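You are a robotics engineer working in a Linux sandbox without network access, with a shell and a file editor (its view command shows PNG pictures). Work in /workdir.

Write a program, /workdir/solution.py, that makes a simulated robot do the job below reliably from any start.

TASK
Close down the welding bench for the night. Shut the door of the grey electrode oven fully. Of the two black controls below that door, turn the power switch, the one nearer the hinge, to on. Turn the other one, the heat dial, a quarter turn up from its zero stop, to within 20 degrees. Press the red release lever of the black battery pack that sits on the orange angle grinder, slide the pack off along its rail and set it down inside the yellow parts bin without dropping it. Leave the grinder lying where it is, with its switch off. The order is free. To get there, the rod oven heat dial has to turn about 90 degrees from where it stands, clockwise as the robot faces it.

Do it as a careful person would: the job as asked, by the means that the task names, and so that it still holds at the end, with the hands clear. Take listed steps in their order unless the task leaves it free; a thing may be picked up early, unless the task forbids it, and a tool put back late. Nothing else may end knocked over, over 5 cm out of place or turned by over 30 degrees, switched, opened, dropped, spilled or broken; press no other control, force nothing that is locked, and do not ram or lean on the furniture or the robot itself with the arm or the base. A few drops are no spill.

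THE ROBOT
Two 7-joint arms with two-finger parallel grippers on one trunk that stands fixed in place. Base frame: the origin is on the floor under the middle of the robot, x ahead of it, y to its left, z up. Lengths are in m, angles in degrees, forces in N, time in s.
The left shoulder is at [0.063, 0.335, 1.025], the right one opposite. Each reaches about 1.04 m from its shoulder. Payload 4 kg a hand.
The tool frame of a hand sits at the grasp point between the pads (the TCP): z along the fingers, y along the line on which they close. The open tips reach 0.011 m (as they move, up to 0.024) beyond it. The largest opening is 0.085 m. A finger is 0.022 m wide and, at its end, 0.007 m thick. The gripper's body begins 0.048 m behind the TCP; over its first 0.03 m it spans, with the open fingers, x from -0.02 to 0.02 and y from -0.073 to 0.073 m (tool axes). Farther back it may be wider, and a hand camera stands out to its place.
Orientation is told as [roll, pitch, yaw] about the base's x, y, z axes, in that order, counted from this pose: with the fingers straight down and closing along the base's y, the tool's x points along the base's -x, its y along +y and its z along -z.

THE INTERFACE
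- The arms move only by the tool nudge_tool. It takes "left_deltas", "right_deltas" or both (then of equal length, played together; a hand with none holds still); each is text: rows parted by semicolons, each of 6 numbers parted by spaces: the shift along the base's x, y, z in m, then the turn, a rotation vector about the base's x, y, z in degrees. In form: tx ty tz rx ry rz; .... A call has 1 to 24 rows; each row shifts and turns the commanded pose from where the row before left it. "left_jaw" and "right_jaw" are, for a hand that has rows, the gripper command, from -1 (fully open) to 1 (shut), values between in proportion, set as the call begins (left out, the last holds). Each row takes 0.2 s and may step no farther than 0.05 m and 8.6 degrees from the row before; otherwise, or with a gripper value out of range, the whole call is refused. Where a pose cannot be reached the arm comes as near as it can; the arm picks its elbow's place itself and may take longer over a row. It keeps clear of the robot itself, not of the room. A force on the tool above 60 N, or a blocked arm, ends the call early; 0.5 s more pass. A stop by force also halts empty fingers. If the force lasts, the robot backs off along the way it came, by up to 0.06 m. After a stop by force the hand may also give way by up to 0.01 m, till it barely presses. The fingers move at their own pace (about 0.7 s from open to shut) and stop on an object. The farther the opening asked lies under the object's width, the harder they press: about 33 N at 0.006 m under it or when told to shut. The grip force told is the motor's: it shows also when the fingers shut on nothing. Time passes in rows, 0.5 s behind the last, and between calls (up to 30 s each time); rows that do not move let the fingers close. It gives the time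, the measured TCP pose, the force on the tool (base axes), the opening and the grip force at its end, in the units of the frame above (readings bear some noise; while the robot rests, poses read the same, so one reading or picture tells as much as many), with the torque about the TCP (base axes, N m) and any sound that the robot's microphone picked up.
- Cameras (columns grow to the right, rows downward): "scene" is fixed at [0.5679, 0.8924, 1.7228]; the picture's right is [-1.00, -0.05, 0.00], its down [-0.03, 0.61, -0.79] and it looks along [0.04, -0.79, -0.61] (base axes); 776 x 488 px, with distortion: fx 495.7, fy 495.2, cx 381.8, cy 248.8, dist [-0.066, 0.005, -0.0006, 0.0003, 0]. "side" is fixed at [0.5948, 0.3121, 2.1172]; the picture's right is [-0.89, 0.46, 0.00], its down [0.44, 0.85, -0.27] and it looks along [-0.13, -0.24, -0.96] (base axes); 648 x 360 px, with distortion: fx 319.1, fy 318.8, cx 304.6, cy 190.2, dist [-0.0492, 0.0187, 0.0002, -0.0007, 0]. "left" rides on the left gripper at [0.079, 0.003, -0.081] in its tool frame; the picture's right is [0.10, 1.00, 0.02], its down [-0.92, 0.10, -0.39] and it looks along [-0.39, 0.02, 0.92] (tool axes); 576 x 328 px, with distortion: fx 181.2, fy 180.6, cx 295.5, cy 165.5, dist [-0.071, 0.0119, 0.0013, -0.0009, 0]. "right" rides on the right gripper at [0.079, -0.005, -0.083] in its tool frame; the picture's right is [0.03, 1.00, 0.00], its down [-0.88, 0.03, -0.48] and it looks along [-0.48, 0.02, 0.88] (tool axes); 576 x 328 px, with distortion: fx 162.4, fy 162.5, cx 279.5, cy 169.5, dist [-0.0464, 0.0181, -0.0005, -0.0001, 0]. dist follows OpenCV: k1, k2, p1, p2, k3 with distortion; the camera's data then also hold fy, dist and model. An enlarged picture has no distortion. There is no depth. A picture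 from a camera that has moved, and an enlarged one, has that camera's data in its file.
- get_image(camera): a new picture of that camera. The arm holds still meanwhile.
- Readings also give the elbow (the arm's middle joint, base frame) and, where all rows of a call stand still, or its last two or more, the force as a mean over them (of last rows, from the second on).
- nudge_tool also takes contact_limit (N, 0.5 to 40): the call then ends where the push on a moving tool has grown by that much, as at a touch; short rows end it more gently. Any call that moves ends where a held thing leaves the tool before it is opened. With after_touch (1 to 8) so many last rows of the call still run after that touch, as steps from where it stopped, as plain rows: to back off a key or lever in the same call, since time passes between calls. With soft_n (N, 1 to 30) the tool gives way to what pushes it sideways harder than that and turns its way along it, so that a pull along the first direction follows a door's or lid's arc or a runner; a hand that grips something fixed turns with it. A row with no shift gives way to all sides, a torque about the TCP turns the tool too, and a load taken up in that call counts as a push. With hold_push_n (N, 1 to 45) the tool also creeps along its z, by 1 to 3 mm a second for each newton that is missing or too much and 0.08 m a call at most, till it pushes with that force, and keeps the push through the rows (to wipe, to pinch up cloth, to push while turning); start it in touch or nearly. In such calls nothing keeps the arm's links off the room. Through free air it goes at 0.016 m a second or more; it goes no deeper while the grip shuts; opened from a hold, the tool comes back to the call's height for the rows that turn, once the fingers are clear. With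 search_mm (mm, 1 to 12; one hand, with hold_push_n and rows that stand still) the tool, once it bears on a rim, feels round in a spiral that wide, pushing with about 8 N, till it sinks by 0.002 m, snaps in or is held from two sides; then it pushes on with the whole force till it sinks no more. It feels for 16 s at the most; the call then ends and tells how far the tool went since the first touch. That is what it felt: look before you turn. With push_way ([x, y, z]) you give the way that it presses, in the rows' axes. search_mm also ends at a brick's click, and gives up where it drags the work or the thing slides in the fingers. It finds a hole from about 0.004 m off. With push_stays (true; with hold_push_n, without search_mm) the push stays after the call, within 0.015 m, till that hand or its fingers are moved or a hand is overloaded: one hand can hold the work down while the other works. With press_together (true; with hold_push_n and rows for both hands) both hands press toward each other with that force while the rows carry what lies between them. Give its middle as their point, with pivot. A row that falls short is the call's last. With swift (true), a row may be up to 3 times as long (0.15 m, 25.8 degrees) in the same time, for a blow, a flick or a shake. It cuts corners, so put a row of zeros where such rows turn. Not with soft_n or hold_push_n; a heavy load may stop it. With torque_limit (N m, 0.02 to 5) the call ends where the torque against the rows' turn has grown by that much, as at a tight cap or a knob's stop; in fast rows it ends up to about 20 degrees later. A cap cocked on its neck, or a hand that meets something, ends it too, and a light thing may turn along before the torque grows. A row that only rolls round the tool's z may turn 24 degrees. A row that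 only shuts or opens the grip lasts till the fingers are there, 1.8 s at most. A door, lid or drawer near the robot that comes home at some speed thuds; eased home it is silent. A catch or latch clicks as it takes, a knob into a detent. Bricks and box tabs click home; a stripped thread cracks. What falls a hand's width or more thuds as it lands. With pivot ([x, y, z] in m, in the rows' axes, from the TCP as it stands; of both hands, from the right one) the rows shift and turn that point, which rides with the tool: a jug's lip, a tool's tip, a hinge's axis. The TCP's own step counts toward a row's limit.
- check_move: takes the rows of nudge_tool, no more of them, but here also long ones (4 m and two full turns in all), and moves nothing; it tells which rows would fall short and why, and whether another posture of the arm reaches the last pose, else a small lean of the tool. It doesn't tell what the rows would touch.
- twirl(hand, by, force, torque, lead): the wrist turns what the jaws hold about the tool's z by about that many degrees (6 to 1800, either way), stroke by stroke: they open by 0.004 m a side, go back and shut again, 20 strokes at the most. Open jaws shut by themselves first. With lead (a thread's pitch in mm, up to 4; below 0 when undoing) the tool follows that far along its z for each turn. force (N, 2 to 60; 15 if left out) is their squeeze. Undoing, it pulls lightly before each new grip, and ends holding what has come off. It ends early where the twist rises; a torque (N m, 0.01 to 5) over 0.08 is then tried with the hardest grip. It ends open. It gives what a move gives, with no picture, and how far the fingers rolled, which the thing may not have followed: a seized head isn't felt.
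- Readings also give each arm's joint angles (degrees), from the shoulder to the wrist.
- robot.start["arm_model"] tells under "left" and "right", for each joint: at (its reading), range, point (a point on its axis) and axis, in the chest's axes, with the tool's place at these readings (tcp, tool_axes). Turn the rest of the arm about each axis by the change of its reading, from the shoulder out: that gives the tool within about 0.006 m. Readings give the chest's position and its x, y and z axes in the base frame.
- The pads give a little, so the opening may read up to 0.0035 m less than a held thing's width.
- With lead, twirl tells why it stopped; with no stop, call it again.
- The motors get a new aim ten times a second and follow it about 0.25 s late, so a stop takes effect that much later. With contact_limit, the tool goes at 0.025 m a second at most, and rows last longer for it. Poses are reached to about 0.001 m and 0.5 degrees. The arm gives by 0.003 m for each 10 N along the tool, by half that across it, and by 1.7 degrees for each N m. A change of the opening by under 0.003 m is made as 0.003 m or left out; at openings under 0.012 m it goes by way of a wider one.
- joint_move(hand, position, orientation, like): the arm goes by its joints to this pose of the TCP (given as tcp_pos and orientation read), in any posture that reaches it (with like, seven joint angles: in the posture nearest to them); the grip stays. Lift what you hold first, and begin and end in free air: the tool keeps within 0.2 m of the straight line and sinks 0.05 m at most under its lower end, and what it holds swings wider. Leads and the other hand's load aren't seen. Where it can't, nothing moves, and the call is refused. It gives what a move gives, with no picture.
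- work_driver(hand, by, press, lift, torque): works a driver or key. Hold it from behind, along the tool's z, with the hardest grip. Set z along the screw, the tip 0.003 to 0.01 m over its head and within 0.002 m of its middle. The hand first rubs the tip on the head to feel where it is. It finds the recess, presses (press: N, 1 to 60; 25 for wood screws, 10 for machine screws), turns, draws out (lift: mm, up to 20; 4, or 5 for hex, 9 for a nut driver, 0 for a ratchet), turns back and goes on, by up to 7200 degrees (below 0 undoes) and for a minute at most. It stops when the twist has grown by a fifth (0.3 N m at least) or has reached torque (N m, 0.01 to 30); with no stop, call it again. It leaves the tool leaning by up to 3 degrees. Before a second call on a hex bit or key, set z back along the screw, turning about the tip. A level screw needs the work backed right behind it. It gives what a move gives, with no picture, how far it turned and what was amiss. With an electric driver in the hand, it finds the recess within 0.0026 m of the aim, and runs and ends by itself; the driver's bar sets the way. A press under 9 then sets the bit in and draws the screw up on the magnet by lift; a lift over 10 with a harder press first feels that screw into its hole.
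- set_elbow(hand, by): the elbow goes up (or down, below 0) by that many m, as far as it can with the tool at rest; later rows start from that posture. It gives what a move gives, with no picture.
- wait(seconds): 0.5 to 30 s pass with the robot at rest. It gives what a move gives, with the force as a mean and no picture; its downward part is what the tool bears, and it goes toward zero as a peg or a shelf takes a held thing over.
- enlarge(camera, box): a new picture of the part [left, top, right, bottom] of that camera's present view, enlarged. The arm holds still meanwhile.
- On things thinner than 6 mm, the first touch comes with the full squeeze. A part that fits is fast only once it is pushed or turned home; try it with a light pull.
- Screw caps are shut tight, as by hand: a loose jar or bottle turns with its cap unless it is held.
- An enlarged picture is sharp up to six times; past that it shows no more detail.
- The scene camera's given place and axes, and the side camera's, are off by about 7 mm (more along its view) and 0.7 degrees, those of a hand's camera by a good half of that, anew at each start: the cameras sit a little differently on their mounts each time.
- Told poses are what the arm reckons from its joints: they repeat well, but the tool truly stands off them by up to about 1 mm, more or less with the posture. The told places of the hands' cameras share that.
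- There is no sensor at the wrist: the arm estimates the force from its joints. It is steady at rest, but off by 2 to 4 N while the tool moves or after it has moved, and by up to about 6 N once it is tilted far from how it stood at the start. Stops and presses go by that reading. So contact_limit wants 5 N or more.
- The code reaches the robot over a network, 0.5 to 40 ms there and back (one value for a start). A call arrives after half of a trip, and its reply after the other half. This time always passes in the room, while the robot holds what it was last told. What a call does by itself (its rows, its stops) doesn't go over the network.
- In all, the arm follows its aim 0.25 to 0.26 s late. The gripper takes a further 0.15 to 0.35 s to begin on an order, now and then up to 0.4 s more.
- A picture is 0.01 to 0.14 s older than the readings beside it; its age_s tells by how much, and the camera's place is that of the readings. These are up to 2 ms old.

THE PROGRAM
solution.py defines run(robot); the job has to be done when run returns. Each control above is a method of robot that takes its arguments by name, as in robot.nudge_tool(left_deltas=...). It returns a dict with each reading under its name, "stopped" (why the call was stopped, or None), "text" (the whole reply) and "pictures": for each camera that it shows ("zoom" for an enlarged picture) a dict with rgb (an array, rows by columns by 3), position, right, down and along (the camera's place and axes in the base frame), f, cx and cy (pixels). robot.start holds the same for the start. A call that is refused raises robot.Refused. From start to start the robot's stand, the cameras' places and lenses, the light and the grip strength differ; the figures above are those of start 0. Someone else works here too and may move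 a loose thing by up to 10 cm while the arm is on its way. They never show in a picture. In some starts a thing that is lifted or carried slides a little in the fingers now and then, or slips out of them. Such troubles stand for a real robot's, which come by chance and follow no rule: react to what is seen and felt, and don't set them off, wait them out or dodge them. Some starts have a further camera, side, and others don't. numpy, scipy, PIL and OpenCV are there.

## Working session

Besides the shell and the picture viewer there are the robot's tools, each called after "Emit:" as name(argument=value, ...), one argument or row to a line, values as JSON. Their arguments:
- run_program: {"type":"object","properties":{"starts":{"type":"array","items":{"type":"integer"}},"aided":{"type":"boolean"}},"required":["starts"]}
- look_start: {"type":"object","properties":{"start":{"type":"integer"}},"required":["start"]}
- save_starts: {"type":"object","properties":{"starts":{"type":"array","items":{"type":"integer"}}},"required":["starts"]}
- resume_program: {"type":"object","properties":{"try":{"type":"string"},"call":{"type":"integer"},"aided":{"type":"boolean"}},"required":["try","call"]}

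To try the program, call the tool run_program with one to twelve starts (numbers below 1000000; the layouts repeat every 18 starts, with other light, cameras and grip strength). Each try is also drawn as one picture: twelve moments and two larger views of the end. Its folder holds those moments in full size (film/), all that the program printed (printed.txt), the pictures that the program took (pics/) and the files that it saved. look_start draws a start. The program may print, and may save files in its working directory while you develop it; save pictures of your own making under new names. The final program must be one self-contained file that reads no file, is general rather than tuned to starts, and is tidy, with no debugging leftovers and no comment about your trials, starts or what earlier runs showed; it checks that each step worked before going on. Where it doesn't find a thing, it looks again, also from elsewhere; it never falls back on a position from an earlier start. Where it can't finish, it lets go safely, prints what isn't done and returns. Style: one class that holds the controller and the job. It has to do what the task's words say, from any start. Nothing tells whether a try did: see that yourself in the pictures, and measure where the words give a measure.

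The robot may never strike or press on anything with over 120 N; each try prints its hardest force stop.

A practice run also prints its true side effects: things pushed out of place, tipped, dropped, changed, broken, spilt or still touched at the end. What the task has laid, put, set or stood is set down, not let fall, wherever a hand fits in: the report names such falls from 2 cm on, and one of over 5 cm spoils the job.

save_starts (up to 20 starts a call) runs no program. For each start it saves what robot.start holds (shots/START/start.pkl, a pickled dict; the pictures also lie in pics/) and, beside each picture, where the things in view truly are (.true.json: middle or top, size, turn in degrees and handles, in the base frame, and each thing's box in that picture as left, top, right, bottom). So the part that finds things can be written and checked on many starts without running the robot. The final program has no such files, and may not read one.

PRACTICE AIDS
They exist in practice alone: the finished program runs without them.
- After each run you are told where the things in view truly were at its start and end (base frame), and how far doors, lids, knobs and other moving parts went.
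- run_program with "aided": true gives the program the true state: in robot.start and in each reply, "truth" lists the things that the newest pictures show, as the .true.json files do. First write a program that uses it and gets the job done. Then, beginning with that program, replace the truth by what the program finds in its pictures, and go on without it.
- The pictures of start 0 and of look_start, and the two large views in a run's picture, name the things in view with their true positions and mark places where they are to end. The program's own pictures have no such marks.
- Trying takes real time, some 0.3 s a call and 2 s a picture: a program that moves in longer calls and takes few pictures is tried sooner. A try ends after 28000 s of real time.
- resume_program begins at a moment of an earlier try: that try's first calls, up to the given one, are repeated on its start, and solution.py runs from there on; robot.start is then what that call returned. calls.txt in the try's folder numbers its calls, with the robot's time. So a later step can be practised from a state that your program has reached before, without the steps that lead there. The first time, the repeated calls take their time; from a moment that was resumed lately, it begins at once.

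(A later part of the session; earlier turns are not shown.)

```bash
cd /workdir && ls && cat main.py
```

```text
base.py
cam.py
dev.py
e1.py
main.py
mont.py
offl.py
pics
place.py
runs
shots
solution.py
start0
tmp
tr.py
"""Close down the welding bench: oven door, power switch, heat dial and battery pack."""
import itertools

import cv2
import numpy as np
from scipy.optimize import least_squares
from scipy.spatial.transform import Rotation

X, Y, Z = np.eye(3)


class WeldingBench:
    """The controller of both arms, the vision, and the job itself (metres, degrees, newtons).

    Things are located by flat marks on them: the door by its yellow label, the controls by their
    two pale plates, the pack by its two lit charge bars. The pose of a mark is (x, y, z, yaw,
    scale). All close views also refine how the left camera sits on its bracket.
    """

    # Corners of the marks, clockwise as seen. On the oven, x points into it; on the pack, to the lever.
    MARKS = {
        "label": np.array([(0, .035 * y, .015 * z) for y, z in ((1, 1), (-1, 1), (-1, -1), (1, -1))]),
        "plates": np.array([(0, middle + .035 * y, .035 * z) for middle in (.04, -.04)
                            for y, z in ((1, 1), (-1, 1), (-1, -1), (1, -1))]),
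        "bars": np.array([(middle + .0047 * x, .008 * y, 0) for middle in (.0062, -.0062)
                          for x, y in ((1, 1), (1, -1), (-1, -1), (-1, 1))]),
    }
    LABEL_TO_HINGE = .15
    LABEL_TO_PLATES = np.array([.035, .06, -.2])
    KNOB_SIDE = {"power switch": .04, "heat dial": -.04}
    KNOB_HEIGHT = .034
    POWER_ON = 45.0
    PACK_HALF = np.array([.031, .034, .0225])
    PACK_TO_BARS = np.array([.0062, 0, .0228])
    LEVER_HINGE = np.array([.04, 0, .0175])
    PACK_TO_BODY_TOP = np.array([-.085, 0, -.008])
    PACK_OVER_BENCH = .073
    BIN_SIZE = np.array([.15, .2, .09])
    BIN_WALL = .003

    # The robot. The hand is a set of boxes in tool axes, each from its low to its high corner.
    FINGERS_DOWN = np.diag([-1., 1., -1.])
    OPEN = .085
    SHUT_TIP = .024
    WRIST_TO_TCP = .3095
    WRIST_REACH = .7315
    HAND_BOXES = np.array([[(-.011, -.056, -.03), (.011, .056, .018)],
                           [(-.019, -.073, -.095), (.019, .073, -.026)],
                           [(-.038, -.04, -.2), (.038, .04, -.088)],
                           [(-.065, -.022, -.127), (0, .022, -.083)],
                           [(0, -.02, -.11), (.1, .02, -.07)]])
    WRIST_BENT_DOWN = np.array([20., 30., 0., 70., 0., 70., 0.])
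    WRIST_BENT_UP = np.array([50., 45., -10., 105., -65., -80., 25.])
    WRIST_STRAIGHT = np.array([58., -5., 0., 125., -30., 0., 25.])
    TUCKED = np.array([0., -12., 0., 72., 0., 108., 0.])

    def __init__(self, robot):
        self.robot = robot
        self.state = dict(robot.start)
        self.sounds = ""
        self.cameras = [c for c in ("left", "scene", "side", "right") if c in robot.start["pictures"]]
        self.mount = np.zeros(6)
        self.marks = []
        self.panel = None
        self.label = None
        self.bench_height = None
        position, axes = self.pose("left")
        lens = robot.start["pictures"]["left"]
        self.lens_place = axes.T @ (lens["position"] - position)
        along = axes.T @ lens["along"]
        top_edge = np.degrees(np.arctan2(-along[0], along[2]) - np.arctan2(lens["cy"], lens["f"]))
        self.gaze = self.turn(Y, -max(10., (top_edge + 35) / 2)) @ Z

    # ---------------------------------------------------------------- geometry

    @staticmethod
    def turn(axis, degrees):
        return Rotation.from_rotvec(np.asarray(axis) * degrees, degrees=True).as_matrix()

    @staticmethod
    def unit(vectors):
        return vectors / np.linalg.norm(vectors, axis=-1, keepdims=True)

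    @staticmethod
    def wrap(degrees, period=360.):
        return (degrees + period / 2) % period - period / 2

    @staticmethod
    def heading(vector):
        return np.degrees(np.arctan2(vector[1], vector[0]))

    @staticmethod
    def corners(low, high):
        return np.array(list(itertools.product(*zip(low, high))))

    def aim(self, heading, dip, roll=0.):
        """Tool axes with the fingers along a heading, dipped below level; at roll 0 the camera is on top."""
        return self.turn(Z, heading) @ self.turn(Y, dip) @ self.turn(X, roll) @ np.column_stack([Z, -Y, X])

    def on(self, pose, points):
        """Points given in a mark's own axes, in the base frame."""
        return pose[:3] + pose[4] * np.asarray(points) @ self.turn(Z, pose[3]).T

    # -------------------------------------------------------------- kinematics

    def pose(self, hand):
        turn = Rotation.from_euler("xyz", self.state[hand + "_orientation"], degrees=True)
        return np.array(self.state[hand + "_tcp_pos"]), turn.as_matrix() @ self.FINGERS_DOWN

    def joints(self, hand):
        return np.array(self.state[hand + "_joint angles"])

    def force(self, hand):
        return np.array(self.state[hand + "_wrist_force"])

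    def gap(self, hand):
        return self.state[hand + "_finger_gap"]

    def shoulder(self, hand):
        return np.add(self.state["arm_model"][hand]["point"][1], self.state["chest position"])

    def stretch(self, hand, position, axes):
        """Distance from the shoulder to the wrist for a tool pose."""
        return np.linalg.norm(position - self.WRIST_TO_TCP * axes[:, 2] - self.shoulder(hand))

    def tool_at(self, hand, joints):
        model = self.state["arm_model"][hand]
        changes = self.unit(np.array(model["axis"])) * (joints - model["at"])[:, None]
        axes, shift = np.eye(3), np.array(self.state["chest position"])
        for point, turn in zip(np.array(model["point"]), Rotation.from_rotvec(changes, degrees=True).as_matrix()):
            shift = shift + axes @ (point - turn @ point)
            axes = axes @ turn
        return axes @ model["tcp"] + shift, axes @ np.array(model["tool_axes"]).T

    def posture(self, hand, position, axes, like):
        """Joint angles for a tool pose, with the elbow up and away from the joints' ends, or None."""
        low, high = np.array(self.state["arm_model"][hand]["range"]).T
        margin = np.array([30, 20, 30, 10, 35, 15, 35])

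        def misfit(joints):
            at, turned = self.tool_at(hand, joints)
            cramp = np.maximum(0, margin - np.minimum(joints - low, high - joints))
            return np.r_[1000 * (at - position), 300 * Rotation.from_matrix(turned @ axes.T).as_rotvec(),
                         .01 * joints[2], .03 * cramp, .001 * (joints - like)]

        best = least_squares(misfit, np.clip(like, low + 1, high - 1), bounds=(low, high), max_nfev=120)
        return best.x if np.linalg.norm(best.fun[:6]) < 2 else None

    # ------------------------------------------------------------------ motion

    def call(self, control, **arguments):
        reply = getattr(self.robot, control)(**arguments)
        self.state.update(reply)
        self.sounds += " " + str(reply.get("heard", ""))
        return reply

    def play(self, hand, rows, gap=None, **guards):
        """Play rows of steps; true if they all ran to their end."""
        for first in range(0, len(rows), 24):
            text = ";".join(" ".join(f"{value:.5f}" for value in row) for row in rows[first:first + 24])
            orders = {hand + "_deltas": text}
            if gap is not None:
                orders[hand + "_jaw"] = float(np.clip(1 - 2 * gap / self.OPEN, -1, 1))
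            reply = self.call("nudge_tool", **orders, **guards)
            if reply["stopped"] or "out of reach" in reply["text"]:
                return False
        return True

    def glide(self, hand, *poses, step=.03, swing=7., **options):
        """Move the tool on straight lines through poses; true if it got to the last."""
        rows, (position, axes) = [], self.pose(hand)
        for next_position, next_axes in poses:
            shift = next_position - position
            turn = Rotation.from_matrix(next_axes @ axes.T).as_rotvec(degrees=True)
            count = int(max(np.linalg.norm(shift) / step, np.linalg.norm(turn) / swing)) + 1
            rows += [np.r_[shift, turn] / count] * count
            position, axes = next_position, next_axes
        return self.play(hand, rows, **options)

    def shift(self, hand, by, **options):
        position, axes = self.pose(hand)
        return self.glide(hand, (position + by, axes), **options)

    def set_gap(self, hand, gap):
        self.play(hand, [np.zeros(6)], gap=gap)

    def take_posture(self, hand, joints, pose=None):
        position, axes = pose or self.tool_at(hand, joints)
        angles = Rotation.from_matrix(axes @ self.FINGERS_DOWN).as_euler("xyz", degrees=True)
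        try:
            stopped = self.call("joint_move", hand=hand, position=position.tolist(), orientation=angles.tolist(),
                                like=joints.tolist())["stopped"]
        except self.robot.Refused:
            stopped = not self.glide(hand, (position, axes))
        if stopped:
            raise RuntimeError(f"the {hand} arm was stopped on its way")

    def travel(self, hand, position, axes, like=None):
        """Go through free air to a pose, in a posture that leaves the joints room."""
        joints = self.posture(hand, position, axes, self.joints(hand) if like is None else like)
        if joints is None:
            raise RuntimeError(f"a pose is out of the {hand} arm's reach")
        self.take_posture(hand, joints, (position, axes))

    def tuck(self, hand, swing):
        """Draw a hand up and in, then swing it aside."""
        joints = self.TUCKED.copy()
        joints[[0, 6]] = self.joints(hand)[[0, 6]]
        self.take_posture(hand, joints)
        self.take_posture(hand, self.TUCKED + swing * np.eye(7)[0])

    # ----------------------------------------------------------------- cameras

    def picture(self, camera):
        return dict(self.call("get_image", camera=camera)["pictures"][camera], camera=camera)

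    def close_up(self, picture, pixel, radius):
        """An enlarged picture round a pixel, or None if that is out of view."""
        height, width = picture["rgb"].shape[:2]
        if not (0 <= pixel[0] < width and 0 <= pixel[1] < height):
            return None
        radius = np.maximum(radius, height / 12)
        box = np.clip(np.r_[pixel - radius, pixel + radius], 0, [width, height] * 2)
        reply = self.call("enlarge", camera=picture["camera"], box=[int(round(edge)) for edge in box])
        return dict(reply["pictures"]["zoom"], camera=picture["camera"])

    def viewpoint(self, picture, mount=None):
        """Place and axes of a picture's camera; for the left one, as corrected."""
        place = np.array(picture["position"])
        axes = np.column_stack([picture["right"], picture["down"], picture["along"]])
        if picture["camera"] != "left":
            return place, axes
        mount = self.mount if mount is None else mount
        return place + axes @ mount[:3], axes @ self.turn(mount[3:], 1)

    @staticmethod
    def optics(picture):
        matrix = [[picture["f"], 0, picture["cx"]], [0, picture.get("fy", picture["f"]), picture["cy"]], [0, 0, 1]]
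        return np.array(matrix, float), np.array(picture.get("dist", np.zeros(5)), float)

    def bearings(self, picture, pixels):
        """Unit directions of pixels in the camera's own axes."""
        flat = cv2.undistortPointsIter(np.array(pixels, float).reshape(-1, 1, 2), *self.optics(picture),
                                       None, None, (cv2.TERM_CRITERIA_COUNT, 30, 0)).reshape(-1, 2)
        return self.unit(np.c_[flat, np.ones(len(flat))])

    def project(self, picture, points):
        place, axes = self.viewpoint(picture)
        local = (np.reshape(points, (-1, 3)) - place) @ axes
        local[:, 2] = np.maximum(local[:, 2], 1e-3)
        return cv2.projectPoints(local, np.zeros(3), np.zeros(3), *self.optics(picture))[0].reshape(-1, 2)

    @staticmethod
    def sample(image, pixels):
        """Values of an image at a grid of pixels."""
        pixels = np.asarray(pixels, np.float32)
        return cv2.remap(np.asarray(image, np.float32), pixels[..., 0], pixels[..., 1], cv2.INTER_LINEAR,
                         borderMode=cv2.BORDER_REPLICATE)

    @staticmethod
    def coloured(rgb, colour):
        """Mask of the pixels that have one of the job's colours."""
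        hue, spread, saturation, value = {"yellow": (62, 24, .5, 35), "pale yellow": (63, 24, .27, 70),
                                          "orange": (28, 13, .55, 70), "red": (2, 16, .42, 55)}[colour]
        h, s, v = cv2.split(cv2.cvtColor(cv2.GaussianBlur(np.asarray(rgb, np.float32), (0, 0), .6), cv2.COLOR_RGB2HSV))
        return ((abs((h - hue + 180) % 360 - 180) < spread) & (s > saturation) & (v > value)).astype(np.uint8)

    @staticmethod
    def blobs(mask, least):
        """Outer outlines of a mask's patches, the largest first."""
        outlines, family = cv2.findContours(mask.astype(np.uint8), cv2.RETR_CCOMP, cv2.CHAIN_APPROX_NONE)
        outer = [o[:, 0] for i, o in enumerate(outlines) if family[0, i, 3] < 0 and cv2.contourArea(o) >= least]
        return sorted(outer, key=cv2.contourArea, reverse=True)

    # ------------------------------------------------------------------- marks

    def sharpen(self, image, quad):
        """Fit the four edges of a bright quadrilateral to a fraction of a pixel; None if they aren't straight."""
        lines, across = [], np.arange(-3.5, 3.6, .25)
        for start, end in zip(quad, np.roll(quad, -1, 0)):
            outward = self.unit(end - start)[::-1] * (1, -1)
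            feet = start + np.linspace(.08, .92, 32)[:, None] * (end - start)
            fall = -np.gradient(self.sample(image, feet[:, None] + across[:, None] * outward), axis=1)
            weight = np.maximum(fall - .5 * fall.max(1, keepdims=True), 1e-9)
            points = feet + (weight @ across / weight.sum(1))[:, None] * outward
            points = points[fall.max(1) >= .4 * np.percentile(fall.max(1), 80)]
            if len(points) < 10:
                return None
            dx, dy, x, y = cv2.fitLine(points.astype(np.float32), cv2.DIST_L1, 0, .01, .001).ravel()
            line = np.array([dy, -dx, dx * y - dy * x], float)
            if np.median(abs(points @ line[:2] + line[2])) > .5:
                return None
            lines.append(line)
        meets = np.cross(np.roll(lines, 1, 0), lines)
        return meets[:, :2] / meets[:, 2:] if abs(meets[:, 2]).min() > .2 else None

    def quads(self, image, levels):
        """Bright quadrilaterals of an image, with their corners clockwise."""
        image, found = cv2.GaussianBlur(image, (0, 0), .9), []
        for level in levels:
            for outline in self.blobs(image > level, 150)[:12]:
                hull = cv2.convexHull(outline)
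                quad = cv2.approxPolyDP(hull, .03 * cv2.arcLength(hull, True), True)[:, 0]
                if len(quad) != 4 or outline.min() < 1 or (outline.max(0) > np.array(image.shape[::-1]) - 2).any():
< truncated lines 321-345 >
...dering of corners in a picture that could be a mark of this kind."""
        red, green, blue = cv2.split(np.asarray(picture["rgb"], np.float32))
        if kind == "label":
            quads = self.quads((red + green) / 2 - blue, (30, 45, 65, 90))
            return [np.roll(quad, k, 0) for quad in quads for k in range(4)]
        quads = self.quads(green, (130, 165, 200, 230) if kind == "bars" else np.geomspace(20, 200, 12))
        orderings = []
        for one, other in itertools.permutations(quads, 2):
            size = np.linalg.norm(one - one.mean(0))
            other = min((np.roll(other, k, 0) for k in range(4)), key=lambda quad: (quad - one).std(0).sum())
            if (other - one).std(0).sum() < .3 * size and .1 * size < np.linalg.norm((other - one).mean(0)) < 1.5 * size:
                orderings += [np.r_[np.roll(one, k, 0), np.roll(other, k, 0)] for k in range(4)]
        return orderings

    def lever_shows(self, picture, bars):
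        """Whether the red lever is where this pose of the charge bars puts it."""
        spots = self.LEVER_HINGE - self.PACK_TO_BARS + self.corners((-.006, -.007, -.002), (-.002, .007, .001))
        pixels = self.project(picture, self.on(bars, spots))
        return self.sample(self.coloured(picture["rgb"], "red"), pixels[None]).mean() > .3

    def detect(self, picture, kind):
        """The best fitting mark of a kind in an enlarged picture, as (pose, view), or None."""
        if picture is None:
            return None
        fits = [(*self.upright_pose(picture, pixels, self.MARKS[kind]), pixels)
                for pixels in self.outlines(picture, kind)]
        for pose, misfit, pixels in sorted(fits, key=lambda fit: fit[1]):
            within_reach = np.linalg.norm(pose[:3] - self.shoulder("left")) < 1.1
            if misfit < .05 and within_reach and (kind != "bars" or self.lever_shows(picture, pose)):
                return pose, (picture, self.bearings(picture, pixels))
        return None

    def hints(self, picture, kind):
        """Spots (pixel, radius) of a whole picture that look like the label or the bars, the likeliest first."""
        rgb = np.asarray(picture["rgb"], np.float32)
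        if kind == "label":
            mask = self.coloured(rgb, "yellow")
            grey = (np.ptp(rgb, axis=2) < .35 * rgb.max(2)) & (rgb.max(2) > 40)
        else:
            green = np.ascontiguousarray(rgb[..., 1])
            glow = cv2.morphologyEx(green, cv2.MORPH_TOPHAT, np.ones((31, 31), np.uint8))
            mask = (green > 160) & (glow > 60) & (green > rgb[..., 0] - 8) & (rgb[..., 2] > .5 * green)
            red, orange = self.coloured(rgb, "red"), self.coloured(rgb, "orange")
        mask = cv2.dilate(mask.astype(np.uint8), np.ones((3, 3), np.uint8))
        spots = []
        for outline in self.blobs(mask, 12):
            pixel, radius = cv2.minEnclosingCircle(outline)
            if radius > 70:
                continue
            if kind == "label":
                ring = outline + 3 * self.unit(outline - np.array(pixel) + 1e-6)
                score = self.sample(grey, ring[None]).mean() * min(1, cv2.contourArea(outline) / 100)
            else:
                def share(colour, reach):
                    return cv2.getRectSubPix(colour * 255, (int(2 * reach * radius),) * 2, pixel).mean() / 255
                score = min(1, 200 * share(red, 3)) + min(1, 100 * share(orange, 7)) + (share(mask, 3) < .15)
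            spots.append((score, np.array(pixel), radius * (1.6 if kind == "label" else 4.5)))
        return [spot[1:] for spot in sorted(spots, key=lambda spot: -spot[0])]

    def search(self, kind, lookouts):
        """Find a mark roughly with any camera, moving the left hand from lookout to lookout if need be."""
        for lookout in lookouts:
            self.travel("left", *lookout)
            for camera in self.cameras:
                picture = self.picture(camera)
                for pixel, radius in self.hints(picture, kind)[:3]:
                    seen = self.detect(self.close_up(picture, pixel, radius), kind)
                    if seen:
                        return seen[0]
        raise RuntimeError(f"no camera shows the {kind}")

    def sight(self, kind, expected):
        """Look closely with the left camera where a mark is expected, then wherever else it may be."""
        picture = self.picture("left")
        pixels = self.project(picture, self.on(expected, self.MARKS[kind]))
        room = {"label": 1., "plates": .7, "bars": 2.}[kind]
        spots = [(pixels.mean(0), np.ptp(pixels, axis=0) * room * wider) for wider in (1, 1.8)]
        for pixel, radius in spots + ([] if kind == "plates" else self.hints(picture, kind)[:2]):
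            seen = self.detect(self.close_up(picture, pixel, radius), kind)
            if seen:
                return seen
        return None

    def adjust(self, marks):
        """Fit the camera's mount and the marks' poses to all their views; gives also each mark's misfit."""
        count = sum(len(mark["views"]) for mark in marks)
        mount_spread = np.array([.003, .003, .004, .35, .35, .35])
        pose_unit = np.array([.001, .001, .001, 1, .01])

        def misfits(values):
            mount, poses = values[:6] * mount_spread, values[6:-3 * count].reshape(-1, 5) * pose_unit
            jitters = iter(values[-3 * count:].reshape(-1, 3))
            for mark, pose in zip(marks, poses):
                points, parts = self.on(pose, self.MARKS[mark["kind"]]), [[(pose[4] - 1) / .02]]
                for (picture, bearings), jitter in zip(mark["views"], jitters):
                    place, axes = self.viewpoint(picture, mount)
                    error = self.unit((points - place - .0004 * jitter) @ axes) - bearings
                    parts += [jitter, error.ravel() * picture["f"] / .7]
                yield np.concatenate(parts)

        first = np.r_[self.mount / mount_spread, np.ravel([m["pose"] / pose_unit for m in marks]), np.zeros(3 * count)]
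        best = least_squares(lambda values: np.concatenate([values[:6], *misfits(values)]), first,
                             loss="soft_l1", f_scale=2, max_nfev=15).x
        return (best[:6] * mount_spread, best[6:-3 * count].reshape(-1, 5) * pose_unit,
                [abs(misfit).max() for misfit in misfits(best)])

    def vantage(self, target, axes, distance):
        """The left tool's pose from which its camera sees a target at a distance, clear of the fingers."""
        return target - axes @ (self.lens_place + distance * self.gaze), axes

    def measure(self, kind, pose, directions, distance):
        """Locate a mark finely from several directions; start over if the views don't agree."""
        for _ in range(3):
            views = []
            for axes in directions:
                vantage = self.vantage(pose[:3], axes, distance)
                joints = self.posture("left", *vantage, self.joints("left"))
                if joints is None:
                    continue
                self.take_posture("left", joints, vantage)
                seen = self.sight(kind, pose)
                if seen:
                    pose = seen[0]
                    views.append(seen[1])
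            if len(views) >= 2:
                marks = self.marks + [{"kind": kind, "pose": pose, "views": views}]
                mount, poses, misfits = self.adjust(marks)
                if misfits[-1] < 6:
                    self.mount = mount
                    self.marks = [dict(mark, pose=fitted) for mark, fitted in zip(marks, poses)][-6:]
                    return poses[-1]
            directions, distance = directions[::-1], distance + .015
        raise RuntimeError(f"the {kind} could not be measured")

    # -------------------------------------------------------------------- door

    def shut_door(self):
        self.tuck("right", -30)
        self.tuck("left", 20)
        lookouts = [(np.array([.3, y, 1.29]), self.aim(heading, 32)) for y, heading in ((.16, -35), (.02, -45), (.3, -20))]
        self.label = self.measure_label(self.search("label", lookouts))
        for push in (12, 25, 38):
            self.swing_door(push)
            self.label = self.measure_label(self.label)
            self.measure_panel()
            if abs(self.wrap(self.panel[3] - self.label[3])) < 2:
                return
            self.leave_panel()
        raise RuntimeError("the door stays ajar")

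    def measure_label(self, label):
        heading = np.clip(label[3], -30, -10)
        return self.measure("label", label, [self.aim(heading - 15, 30, 20), self.aim(heading + 10, 20)], .21)

    def swing_door(self, push):
        """Ease the door along its arc with the shut fingertips until it bears on its frame."""
        hinge = self.on(self.label, self.LABEL_TO_HINGE * Y)
        radius = 1.5 * self.LABEL_TO_HINGE

        def pushing(yaw, standoff=0.):
            axes = self.aim(np.clip(-15, yaw - 20, yaw + 20), 25)
            return hinge - self.turn(Z, yaw) @ (standoff, radius, 0) - self.SHUT_TIP * axes[:, 2], axes

        self.set_gap("left", 0)
        self.travel("left", *pushing(self.label[3], .06))
        self.glide("left", pushing(self.label[3], .02))
        self.glide("left", *(pushing(yaw) for yaw in np.arange(self.label[3], 30, 2.)), step=.0045, contact_limit=push)
        position, axes = self.pose("left")
        yaw = self.heading(position + self.SHUT_TIP * axes[:, 2] - hinge) + 90
        self.shift("left", -.05 * self.turn(Z, yaw) @ X)
        self.label = np.r_[hinge - self.LABEL_TO_HINGE * self.turn(Z, yaw) @ Y, yaw, self.label[4]]

    # ---------------------------------------------------------------- controls

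    def facing_panel(self, yaw, roll, dip=16.):
        """Tool axes that face the panel, swung about its normal like a knob's bar."""
        return self.turn(Z, yaw) @ self.turn(X, roll) @ self.aim(0, dip)

    def measure_panel(self):
        expected = np.r_[self.on(self.label, self.LABEL_TO_PLATES), self.label[3:]]
        self.take_posture("left", self.WRIST_STRAIGHT)
        self.travel("left", self.on(expected, (-.15, 0, .08)), self.aim(expected[3] - 15, 18), self.WRIST_BENT_UP)
        directions = [self.aim(expected[3] + heading, dip, roll)
                      for heading, dip, roll in ((0, 13, 45), (0, 14, 0), (0, 13, -45))]
        self.panel = self.measure("plates", expected, directions, .21)

    def leave_panel(self):
        self.glide("left", (self.on(self.panel, (-.15, 0, .08)), self.aim(self.panel[3] - 15, 18)))
        self.take_posture("left", self.WRIST_STRAIGHT)
        self.take_posture("left", self.TUCKED + 30 * np.eye(7)[0])

    def pointer(self, name):
        """Angle of a knob's white pointer, clockwise from straight up."""
        face = np.array([-self.KNOB_HEIGHT, self.KNOB_SIDE[name], 0])
        pitch, half = .0002, 130
        grid = np.mgrid[-half:half + 1, -half:half + 1].transpose(1, 2, 0) * pitch
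        points = self.on(self.panel, face - grid[..., :1] * Z - grid[..., 1:] * Y)
        angles = np.radians(np.arange(-180, 180, 2.))
        along = np.c_[np.sin(angles), -np.cos(angles)][:, None] / pitch
        spokes = half + along * np.linspace(.008, .017, 10)[:, None]
        flank = .0036 * along[..., ::-1] * (1, -1)
        for roll in (0, -25, 25):
            self.glide("left", self.vantage(self.on(self.panel, face), self.aim(self.panel[3], 16, roll), .17))
            picture = self.picture("left")
            pixels = self.project(picture, points[::2 * half, ::2 * half])
            picture = self.close_up(picture, pixels.mean(0), .6 * np.ptp(pixels, axis=0))
            if picture is None:
                continue
            flat = self.sample(picture["rgb"][..., 1], self.project(picture, points).reshape(*grid.shape))
            flat = cv2.GaussianBlur(flat, (0, 0), 1.5)
            light = self.sample(flat, spokes)
            dark = np.maximum(self.sample(flat, spokes + flank), self.sample(flat, spokes - flank))
            best = (light - dark).mean(1).argmax()
            light, dark = np.median(light[best]), np.median(dark[best])
            for outline in self.blobs(flat > (light + dark) / 2, 300):
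                on_spoke = cv2.pointPolygonTest(outline, tuple(spokes[best].mean(0)), False) > 0
                if on_spoke and light > 1.3 * dark and cv2.contourArea(outline) < 2500:
                    moments = cv2.moments(outline)
                    slope = np.degrees(np.arctan2(2 * moments["mu11"], moments["mu20"] - moments["mu02"])) / 2
                    rough = np.degrees(angles[best])
                    return rough + self.wrap(slope + 90 - rough, 180)
        raise RuntimeError(f"the pointer of the {name} can't be read")

    def twist(self, name, start, end):
        """Take a knob by its bar and turn it about its own axis."""
        grip = self.on(self.panel, (-self.KNOB_HEIGHT - .002, self.KNOB_SIDE[name], 0))
        axes = self.facing_panel(self.panel[3], start)
        normal = self.turn(Z, self.panel[3]) @ X
        self.glide("left", (grip - .06 * normal, axes), (grip - .035 * normal, axes), gap=.034)
        if self.glide("left", (grip, axes), step=.004, contact_limit=10):
            self.set_gap("left", 0)
            if .005 < self.gap("left") < .02:
                count = int(abs(end - start) / 4) + 1
                self.play("left", [np.r_[0, 0, 0, normal * (end - start) / count]] * count, torque_limit=1.5)
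            self.set_gap("left", .03)
        self.shift("left", -.06 * normal, step=.015)

    def set_knob(self, name, goal, within):
        """Turn a knob until its pointer shows goal(the angle it stood at)."""
        if self.panel is None:
            raise RuntimeError("the oven's controls weren't found")
        angle = self.pointer(name)
        target = goal(angle)
        for _ in range(3):
            if abs(target - angle) > within:
                self.twist(name, angle, target + np.sign(target - angle))
                angle = self.pointer(name)
        if abs(target - angle) > within:
            raise RuntimeError(f"the {name} stands {abs(target - angle):.0f} degrees off")

    def switch_on(self):
        self.set_knob("power switch", lambda angle: self.POWER_ON, 5)

    def turn_up_heat(self):
        self.set_knob("heat dial", lambda angle: angle + 90, 8)

    # --------------------------------------------------------------------- job

    def work(self):
        self.shut_door()
        self.switch_on()
        self.turn_up_heat()
        self.leave_panel()
        lookouts = [(np.array([x, y, 1.2]), self.aim(0, 50)) for x, y in ((.48, .3), (.48, .45), (.36, .2))]
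        bars = self.search("bars", lookouts)
        bars = self.measure("bars", bars, [self.aim(10, 50), self.aim(-20, 65, 30), self.aim(-65, 55)], .2)
        self.travel("left", *self.vantage(self.on(bars, (.21, -.02, -.03)), self.aim(-5, 50), .33))
        self.picture("left")


def run(robot):
    WeldingBench(robot).work()
```

```bash
cd /workdir && cat dev.py && echo ------- && cat offl.py && echo ------- && cat tr.py && echo ------- && cat cam.py && echo ------- && cat mont.py
```

```text
import time as _time, pickle as _pickle
np.set_printoptions(precision=4,suppress=True,linewidth=220)
class Dev(WeldingBench):
    log=[]
    def note(s,*a): s.log.append(' '.join(str(x) for x in a))
    n=0
    def call(s,name,**k):
        s.n+=1
        try: r=super().call(name,**k)
        except s.robot.Refused as e:
            s.note(s.n,'!REFUSED',name,e); raise
        h=k.get('hand') or ('left' if 'left_deltas' in k else 'right' if 'right_deltas' in k else 'left' if name=='wait' else None)
        if h:
            known=('time','left_','right_','chest','left joints allow','right joints allow')
            extra=[l[:170] for l in r['text'].split('\n') if not l.startswith(known)]
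            dq=''
            if 'like' in k: dq='dq%.0f'%abs(np.array(k['like'])-r[h+'_joint angles']).max()
            s.note(s.n,name[:5],h[0],r.get('time'),r.get(h+'_tcp_pos'),'F',r.get(h+'_wrist_force'),'T',r.get(h+'_torque'),'g',r.get(h+'_finger_gap'),'q',[round(x) for x in r.get(h+'_joint angles')],dq,'!'+str(extra) if extra else '')
        elif name=='enlarge' or name=='get_image':
            if 'truth' in r:
                T={t['name']:t for t in r['truth']}
                s.note(s.n,'  truth',[(n[-7:],T[n].get('now')) for n in T if 'oven' in n or 'release' in n],[(n[-4:],T[n]['centre'],T[n]['yaw'],T[n]['tilt']) for n in ('battery pack','angle grinder','parts bin') if n in T]) if name=='get_image' else 0
        return r
    def detect(s,p,kind):
        r=super().detect(p,kind); s.note(s.n,'  detect',kind,p and p['camera'],r[0] if r else '!NONE'); return r
    def adjust(s,marks):
        t=_time.process_time(); r=super().adjust(marks); s.note(s.n,'# adjust',marks[-1]['kind'],r[1][-1],'mount',r[0],'mis',np.round(r[2],1),'cpu %.1f'%(_time.process_time()-t)); return r
    def pointer(s,name):
        r=super().pointer(name); s.note(s.n,'# pointer',name,round(r,1)); return r
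for _m in ('fit_bin','plan_grasp','plan_set_down','pack_in_hand'):
    if hasattr(WeldingBench,_m):
        def _w(s,*a,_m=_m,**k):
            t=_time.process_time(); r=getattr(WeldingBench,_m)(s,*a,**k); s.note(s.n,'#',_m,' '.join(str(r).split())[:260],'cpu %.1f'%(_time.process_time()-t)); return r
        setattr(Dev,_m,_w)
def run(robot):
    d=Dev(robot); d.log=[]
    try: d.work()
    finally:
        open('log.txt','w').write('\n'.join(d.log)+'\n')
        _pickle.dump([dict(m,views=[({k:v for k,v in p.items() if k!='rgb'},b) for p,b in m['views']]) for m in d.marks],open('marks.pkl','wb'))
-------
import sys,time; from main import *; from tr import *; from cam import load,bench
np.set_printoptions(precision=4,suppress=True,linewidth=220)
class Fake:
    Refused=Exception
    def __init__(s,i): s.start=start(i)
def wb(i=0): return WeldingBench(Fake(i))
-------
import json,glob,pickle,numpy as np
def truth(i):
    T={}
    for f in glob.glob(f'shots/{i}/pics/*.true.json'):
        for t in json.load(open(f))['things']: T[t['name']]=t
    return T
def start(i): return pickle.load(open(f'shots/{i}/start.pkl','rb'))
if __name__=='__main__':
    import os
    for i in sorted(int(x) for x in os.listdir('shots')):
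        T=truth(i)
        d=T['rod oven door'];g=T['angle grinder'];b=T['battery pack'];n=T['parts bin']
        print(i,'door',d['pivot'],d['handles'][0],d['axis'][2],d['now'],'sw',T.get('rod oven power switch',{}).get('pivot'),T.get('rod oven power switch',{}).get('axis'),'dial',T.get('rod oven heat dial',{}).get('pivot'),T.get('rod oven heat dial',{}).get('now'))
        print('     gr',g['centre'],g['size'],g['yaw'],g['foot_top_z'],'bat',b['centre'],b['size'],'bin',n['centre'],n['size'],n['yaw'], [k for k in T if k not in ('rod oven door','rod oven power switch','rod oven heat dial','angle grinder','battery pack','parts bin','grinding disc','angle grinder switch')])
-------
import json,cv2,numpy as np
np.set_printoptions(precision=4,suppress=True,linewidth=200)
def load(f):
    c=json.load(open(f.replace('.png','.json'))); c={k:(np.array(v) if isinstance(v,list) else v) for k,v in c.items()}
    c['rgb']=cv2.imread(f)[:,:,::-1].copy(); return c
def KM(c): return np.array([[c['f'],0,c['cx']],[0,c.get('fy',c['f']),c['cy']],[0,0,1.]])
def ray(c,uv):
    n=cv2.undistortPoints(np.array(uv,float).reshape(-1,1,2),KM(c),np.array(c.get('dist',np.zeros(5)),float)).reshape(-1,2)
    d=n[:,:1]*c['right']+n[:,1:]*c['down']+c['along']; return (d/np.linalg.norm(d,axis=1)[:,None]).squeeze()
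def proj(c,P):
    d=(np.array(P,float).reshape(-1,3)-c['position'])@np.array([c['right'],c['down'],c['along']]).T
    return cv2.projectPoints(d,np.zeros(3),np.zeros(3),KM(c),np.array(c.get('dist',np.zeros(5)),float))[0].reshape(-1,2)
def tri(obs):
    A=np.zeros((3,3));b=np.zeros(3)
    for c,uv in obs:
        d=ray(c,uv);M=np.eye(3)-np.outer(d,d);A+=M;b+=M@c['position']
    p=np.linalg.solve(A,b); return p,[float(np.round(np.linalg.norm(np.cross(p-c['position'],ray(c,uv))),4)) for c,uv in obs]
def hit(c,uv,p,n):
    d=np.atleast_2d(ray(c,uv)); return (c['position']+d*(((np.array(p)-c['position'])@n)/(d@n))[:,None]).squeeze()
def bench(i):
    from tr import truth
    T=truth(i%18)
    v=np.array(T['parts bin']['centre'])-np.array(T['grinding disc']['centre']); yaw=np.arctan2(v[1],v[0])-np.arctan2(-.02,.445)
    B=np.array([[np.cos(yaw),-np.sin(yaw),0],[np.sin(yaw),np.cos(yaw),0],[0,0,1]])
    O=np.array(T['rod oven door']['pivot']); O[2]=T['parts bin']['foot_top_z'][0]
    return O,B
-------
import cv2, numpy as np, sys
def mont(ims, cols, out, labels=None, size=None):
    if size is None: size=(max(i.shape[1] for i in ims),max(i.shape[0] for i in ims))
    w,h=size
    rows=(len(ims)+cols-1)//cols
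    M=np.zeros((rows*h,cols*w,3),np.uint8)
    for k,im in enumerate(ims):
        if im.ndim==2: im=cv2.cvtColor(im,cv2.COLOR_GRAY2BGR)
        s=min(w/im.shape[1],h/im.shape[0])
        im=cv2.resize(im,(int(im.shape[1]*s),int(im.shape[0]*s)),interpolation=cv2.INTER_AREA if s<1 else cv2.INTER_CUBIC).copy()
        if labels: cv2.putText(im,str(labels[k]),(5,20),0,0.6,(0,255,255),2)
        M[k//cols*h:k//cols*h+im.shape[0],k%cols*w:k%cols*w+im.shape[1]]=im
    cv2.imwrite(out,M)
if __name__=='__main__':
    out=sys.argv[1]; cols=int(sys.argv[2]); fs=sys.argv[3:]
    ims=[cv2.imread(f) for f in fs]
    w=1900//cols
    mont(ims,cols,out,[f.split('/')[-1] for f in fs],(w,int(w*max(i.shape[0]/i.shape[1] for i in ims))))
```

```bash
cd /workdir && sed -n 318,348p main.py && echo ------- && cat place.py && echo ------- && grep -n "def grasp_R" -A12 base.py
```

```text
        rays = self.bearings(picture, pixels) @ axes.T
        off_ray = np.eye(3) - rays[:, :, None] * rays[:, None]
        yaws = np.arange(-180, 180, .5)
        turned = np.einsum("kij,nj->kni", Rotation.from_rotvec(yaws[:, None] * Z, degrees=True).as_matrix(), model)
        middles = -np.einsum("nij,knj->ki", off_ray, turned) @ np.linalg.inv(off_ray.sum(0))
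        misses = np.einsum("nij,knj->kni", off_ray, turned + middles[:, None])
        misfit = np.sqrt((misses ** 2).sum((1, 2)) / (model ** 2).sum()) + (middles @ rays[0] < .03)
        best = misfit.argmin()
        return np.r_[place + middles[best], yaws[best], 1], misfit[best]

    def outlines(self, picture, kind):
        """Every ordering of corners in a picture that could be a mark of this kind."""
        red, green, blue = cv2.split(np.asarray(picture["rgb"], np.float32))
        if kind == "label":
            quads = self.quads((red + green) / 2 - blue, (30, 45, 65, 90))
            return [np.roll(quad, k, 0) for quad in quads for k in range(4)]
        quads = self.quads(green, (130, 165, 200, 230) if kind == "bars" else np.geomspace(20, 200, 12))
        orderings = []
        for one, other in itertools.permutations(quads, 2):
            size = np.linalg.norm(one - one.mean(0))
            other = min((np.roll(other, k, 0) for k in range(4)), key=lambda quad: (quad - one).std(0).sum())
            if (other - one).std(0).sum() < .3 * size and .1 * size < np.linalg.norm((other - one).mean(0)) < 1.5 * size:
                orderings += [np.r_[np.roll(one, k, 0), np.roll(other, k, 0)] for k in range(4)]
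        return orderings

    def lever_shows(self, picture, bars):
        """Whether the red lever is where this pose of the charge bars puts it."""
        spots = self.LEVER_HINGE - self.PACK_TO_BARS + self.corners((-.006, -.007, -.002), (-.002, .007, .001))
        pixels = self.project(picture, self.on(bars, spots))
        return self.sample(self.coloured(picture["rgb"], "red"), pixels[None]).mean() > .3

-------
from base import *
from tr import *
from cam import bench
from scipy.optimize import differential_evolution
BOX=np.array([[-.011,.011,-.05,.05,-.03,.018],[-.019,.019,-.073,.073,-.095,-.026],[-.038,.038,-.04,.04,-.2,-.088],[-.065,0,-.022,.022,-.127,-.083],[0,.10,-.02,.02,-.11,-.07]])
C=(BOX[:,::2]+BOX[:,1::2])/2; H=(BOX[:,1::2]-BOX[:,::2])/2
t=np.linspace(-1,1,41); o=np.ones(41)
rim=np.vstack([np.c_[t*.0735,o*.0985,o*.09],np.c_[t*.0735,-o*.0985,o*.09],np.c_[o*.0735,t*.0985,o*.09],np.c_[-o*.0735,t*.0985,o*.09]])
cor=np.array([[a,b,c] for a in(-.031,.036) for b in(-.034,.034) for c in(-.0225,.0225)])
def ev(v,S,tilt,up):
    th,x,y,yaw=v
    G=grasp_R(10,6,th); g=np.array([.003,.003,up])
    P=rot('z',yaw)@rot('x',tilt)
    c=cor@P.T; pc=np.array([x,y,.003-c[:,2].min()]); c=c+pc
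    R=P@G; p=pc+P@g
    q=np.abs(((rim-p)@R)[:,None]-C)-H
    d=(np.linalg.norm(np.maximum(q,0),axis=2)+np.minimum(q.max(2),0)).min()-.0015
    w=min(.072-abs(c[:,0]).max(),.097-abs(c[:,1]).max())
    return d,w,.7335-np.linalg.norm(p-R[:,2]*.3095-S)
for i in (13,6,0,1):
    O,B=bench(i); S=(np.array([.063,.335,1.025])-O)@B-[.31,.22,0]
    for up in (.008,.013):
      for tilt in (0,10,20):
        for xb in ((-.045,0),(0,.045)):
            r=differential_evolution(lambda v:-min(ev(v,S,tilt,up)),[(12,55),xb,(-.07,.07),(20,170)],seed=0,maxiter=40,popsize=10,polish=False)
            print(i,up,tilt,r.x.round(3),round(-r.fun,4),end=' | ')
        print()
-------
85:def grasp_R(tau,psi,th):
86-    t,p,h=np.radians([tau,psi,th]); n=unit([1,np.tan(p),-np.tan(t)])
87-    a=p+np.arccos(np.tan(t)*np.cos(p)/np.tan(h)); z=-np.array([np.sin(h)*np.cos(a),np.sin(h)*np.sin(a),np.cos(h)])
88-    return np.column_stack([np.cross(-n,z),-n,z])
89-def aim(heading,dip,roll=0):
90-    """tool z at heading, dip below level; roll 0: camera on top; positive clockwise seen from behind"""
91-    return rot('z',heading)@rot('y',dip)@rot('x',roll)@np.array([[0,0,1.],[0,-1,0],[1,0,0]])
```

Emit:
run_program(
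  starts=[0],
  aided=true,
)

```text
start 0: the program ran to its end; ended at 136 s after 77 calls; force stops 0; side effects: none; picture: runs/014_start0/film.png
truly, at the start (base frame, m): rod oven door middle [0.498, -0.078, 1.125], turned to 41.9 degrees (shut 0.0, open 110.0); rod oven power switch middle [0.614, 0.019, 0.964], turned to -0.0 degrees (shut 0.0, open 90.0); rod oven heat dial middle [0.619, -0.061, 0.964], turned to -0.0 degrees (shut 0.0, open 120.0); angle grinder middle [0.556, 0.335, 0.945], turned -176.0 degrees; battery pack middle [0.67, 0.313, 0.977], turned -176.0 degrees; parts bin middle [0.886, 0.307, 0.949], turned -176.0 degrees; grinding disc middle [0.441, 0.298, 0.981], turned to 0.0 degrees (shut 0.0, open 360.0); angle grinder switch middle [0.531, 0.304, 0.973], slid to 0.0 (shut 0.0, open 0.012)
truly, at the end (base frame, m): rod oven door middle [0.619, -0.104, 1.125], turned to -0.0 degrees (shut 0.0, open 110.0); rod oven power switch middle [0.614, 0.018, 0.964], turned to 90.0 degrees (shut 0.0, open 90.0); rod oven heat dial middle [0.619, -0.062, 0.964], turned to 91.1 degrees (shut 0.0, open 120.0); angle grinder middle [0.556, 0.335, 0.945], turned -176.0 degrees; battery pack middle [0.67, 0.313, 0.977], turned -176.0 degrees; parts bin middle [0.886, 0.307, 0.949], turned -176.0 degrees; first battery pack release middle [0.708, 0.315, 0.984], turned to -0.0 degrees (shut 0.0, open 14.0); angle grinder switch middle [0.531, 0.304, 0.973], slid to 0.0 (shut 0.0, open 0.012); battery charger middle [0.732, 0.548, 0.929], turned -86.0 degrees; grinding disc middle [0.441, 0.298, 0.981], turned to 0.0 degrees (shut 0.0, open 360.0); battery charger plug middle [1.058, 0.509, 1.104], turned -86.0 degrees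; battery charger cord middle [0.97, 0.528, 0.942]; tin of anti spatter middle [0.842, 0.297, 1.549], turned -91.0 degrees; tin of pickling paste middle [0.844, 0.414, 1.549], turned -85.0 degrees
truly, parts that move: rod oven door turns from 0 (shut) to 110 (open) degrees: 41.9 at the start, -0 to 41.9 on the way, -0 at the end; rod oven power switch turns from 0 (shut) to 90 (open) degrees: -0 at the start, -0 to 90 on the way, 90 at the end; rod oven heat dial turns from 0 (shut) to 120 (open) degrees: -0 at the start, -0 to 91.1 on the way, 91.1 at the end; grinding disc turns from 0 (shut) to 360 (open) degrees: 0 at the start, 0 to 0 on the way, 0 at the end; angle grinder switch slides from 0 (shut) to 12 (open) mm: 0 at the start, 0 to 0 on the way, 0 at the end; welding bench fourth drawer slides from 0 (shut) to 340 (open) mm: 0 at the start, 0 to 0 on the way, 0 at the end; first battery pack release turns from 0 (shut) to 14 (open) degrees: -0 at the start, -0 to -0 on the way, -0 at the end; welding bench third drawer slides from 0 (shut) to 340 (open) mm: 0 at the start, 0 to 0 on the way, 0 at the end
```

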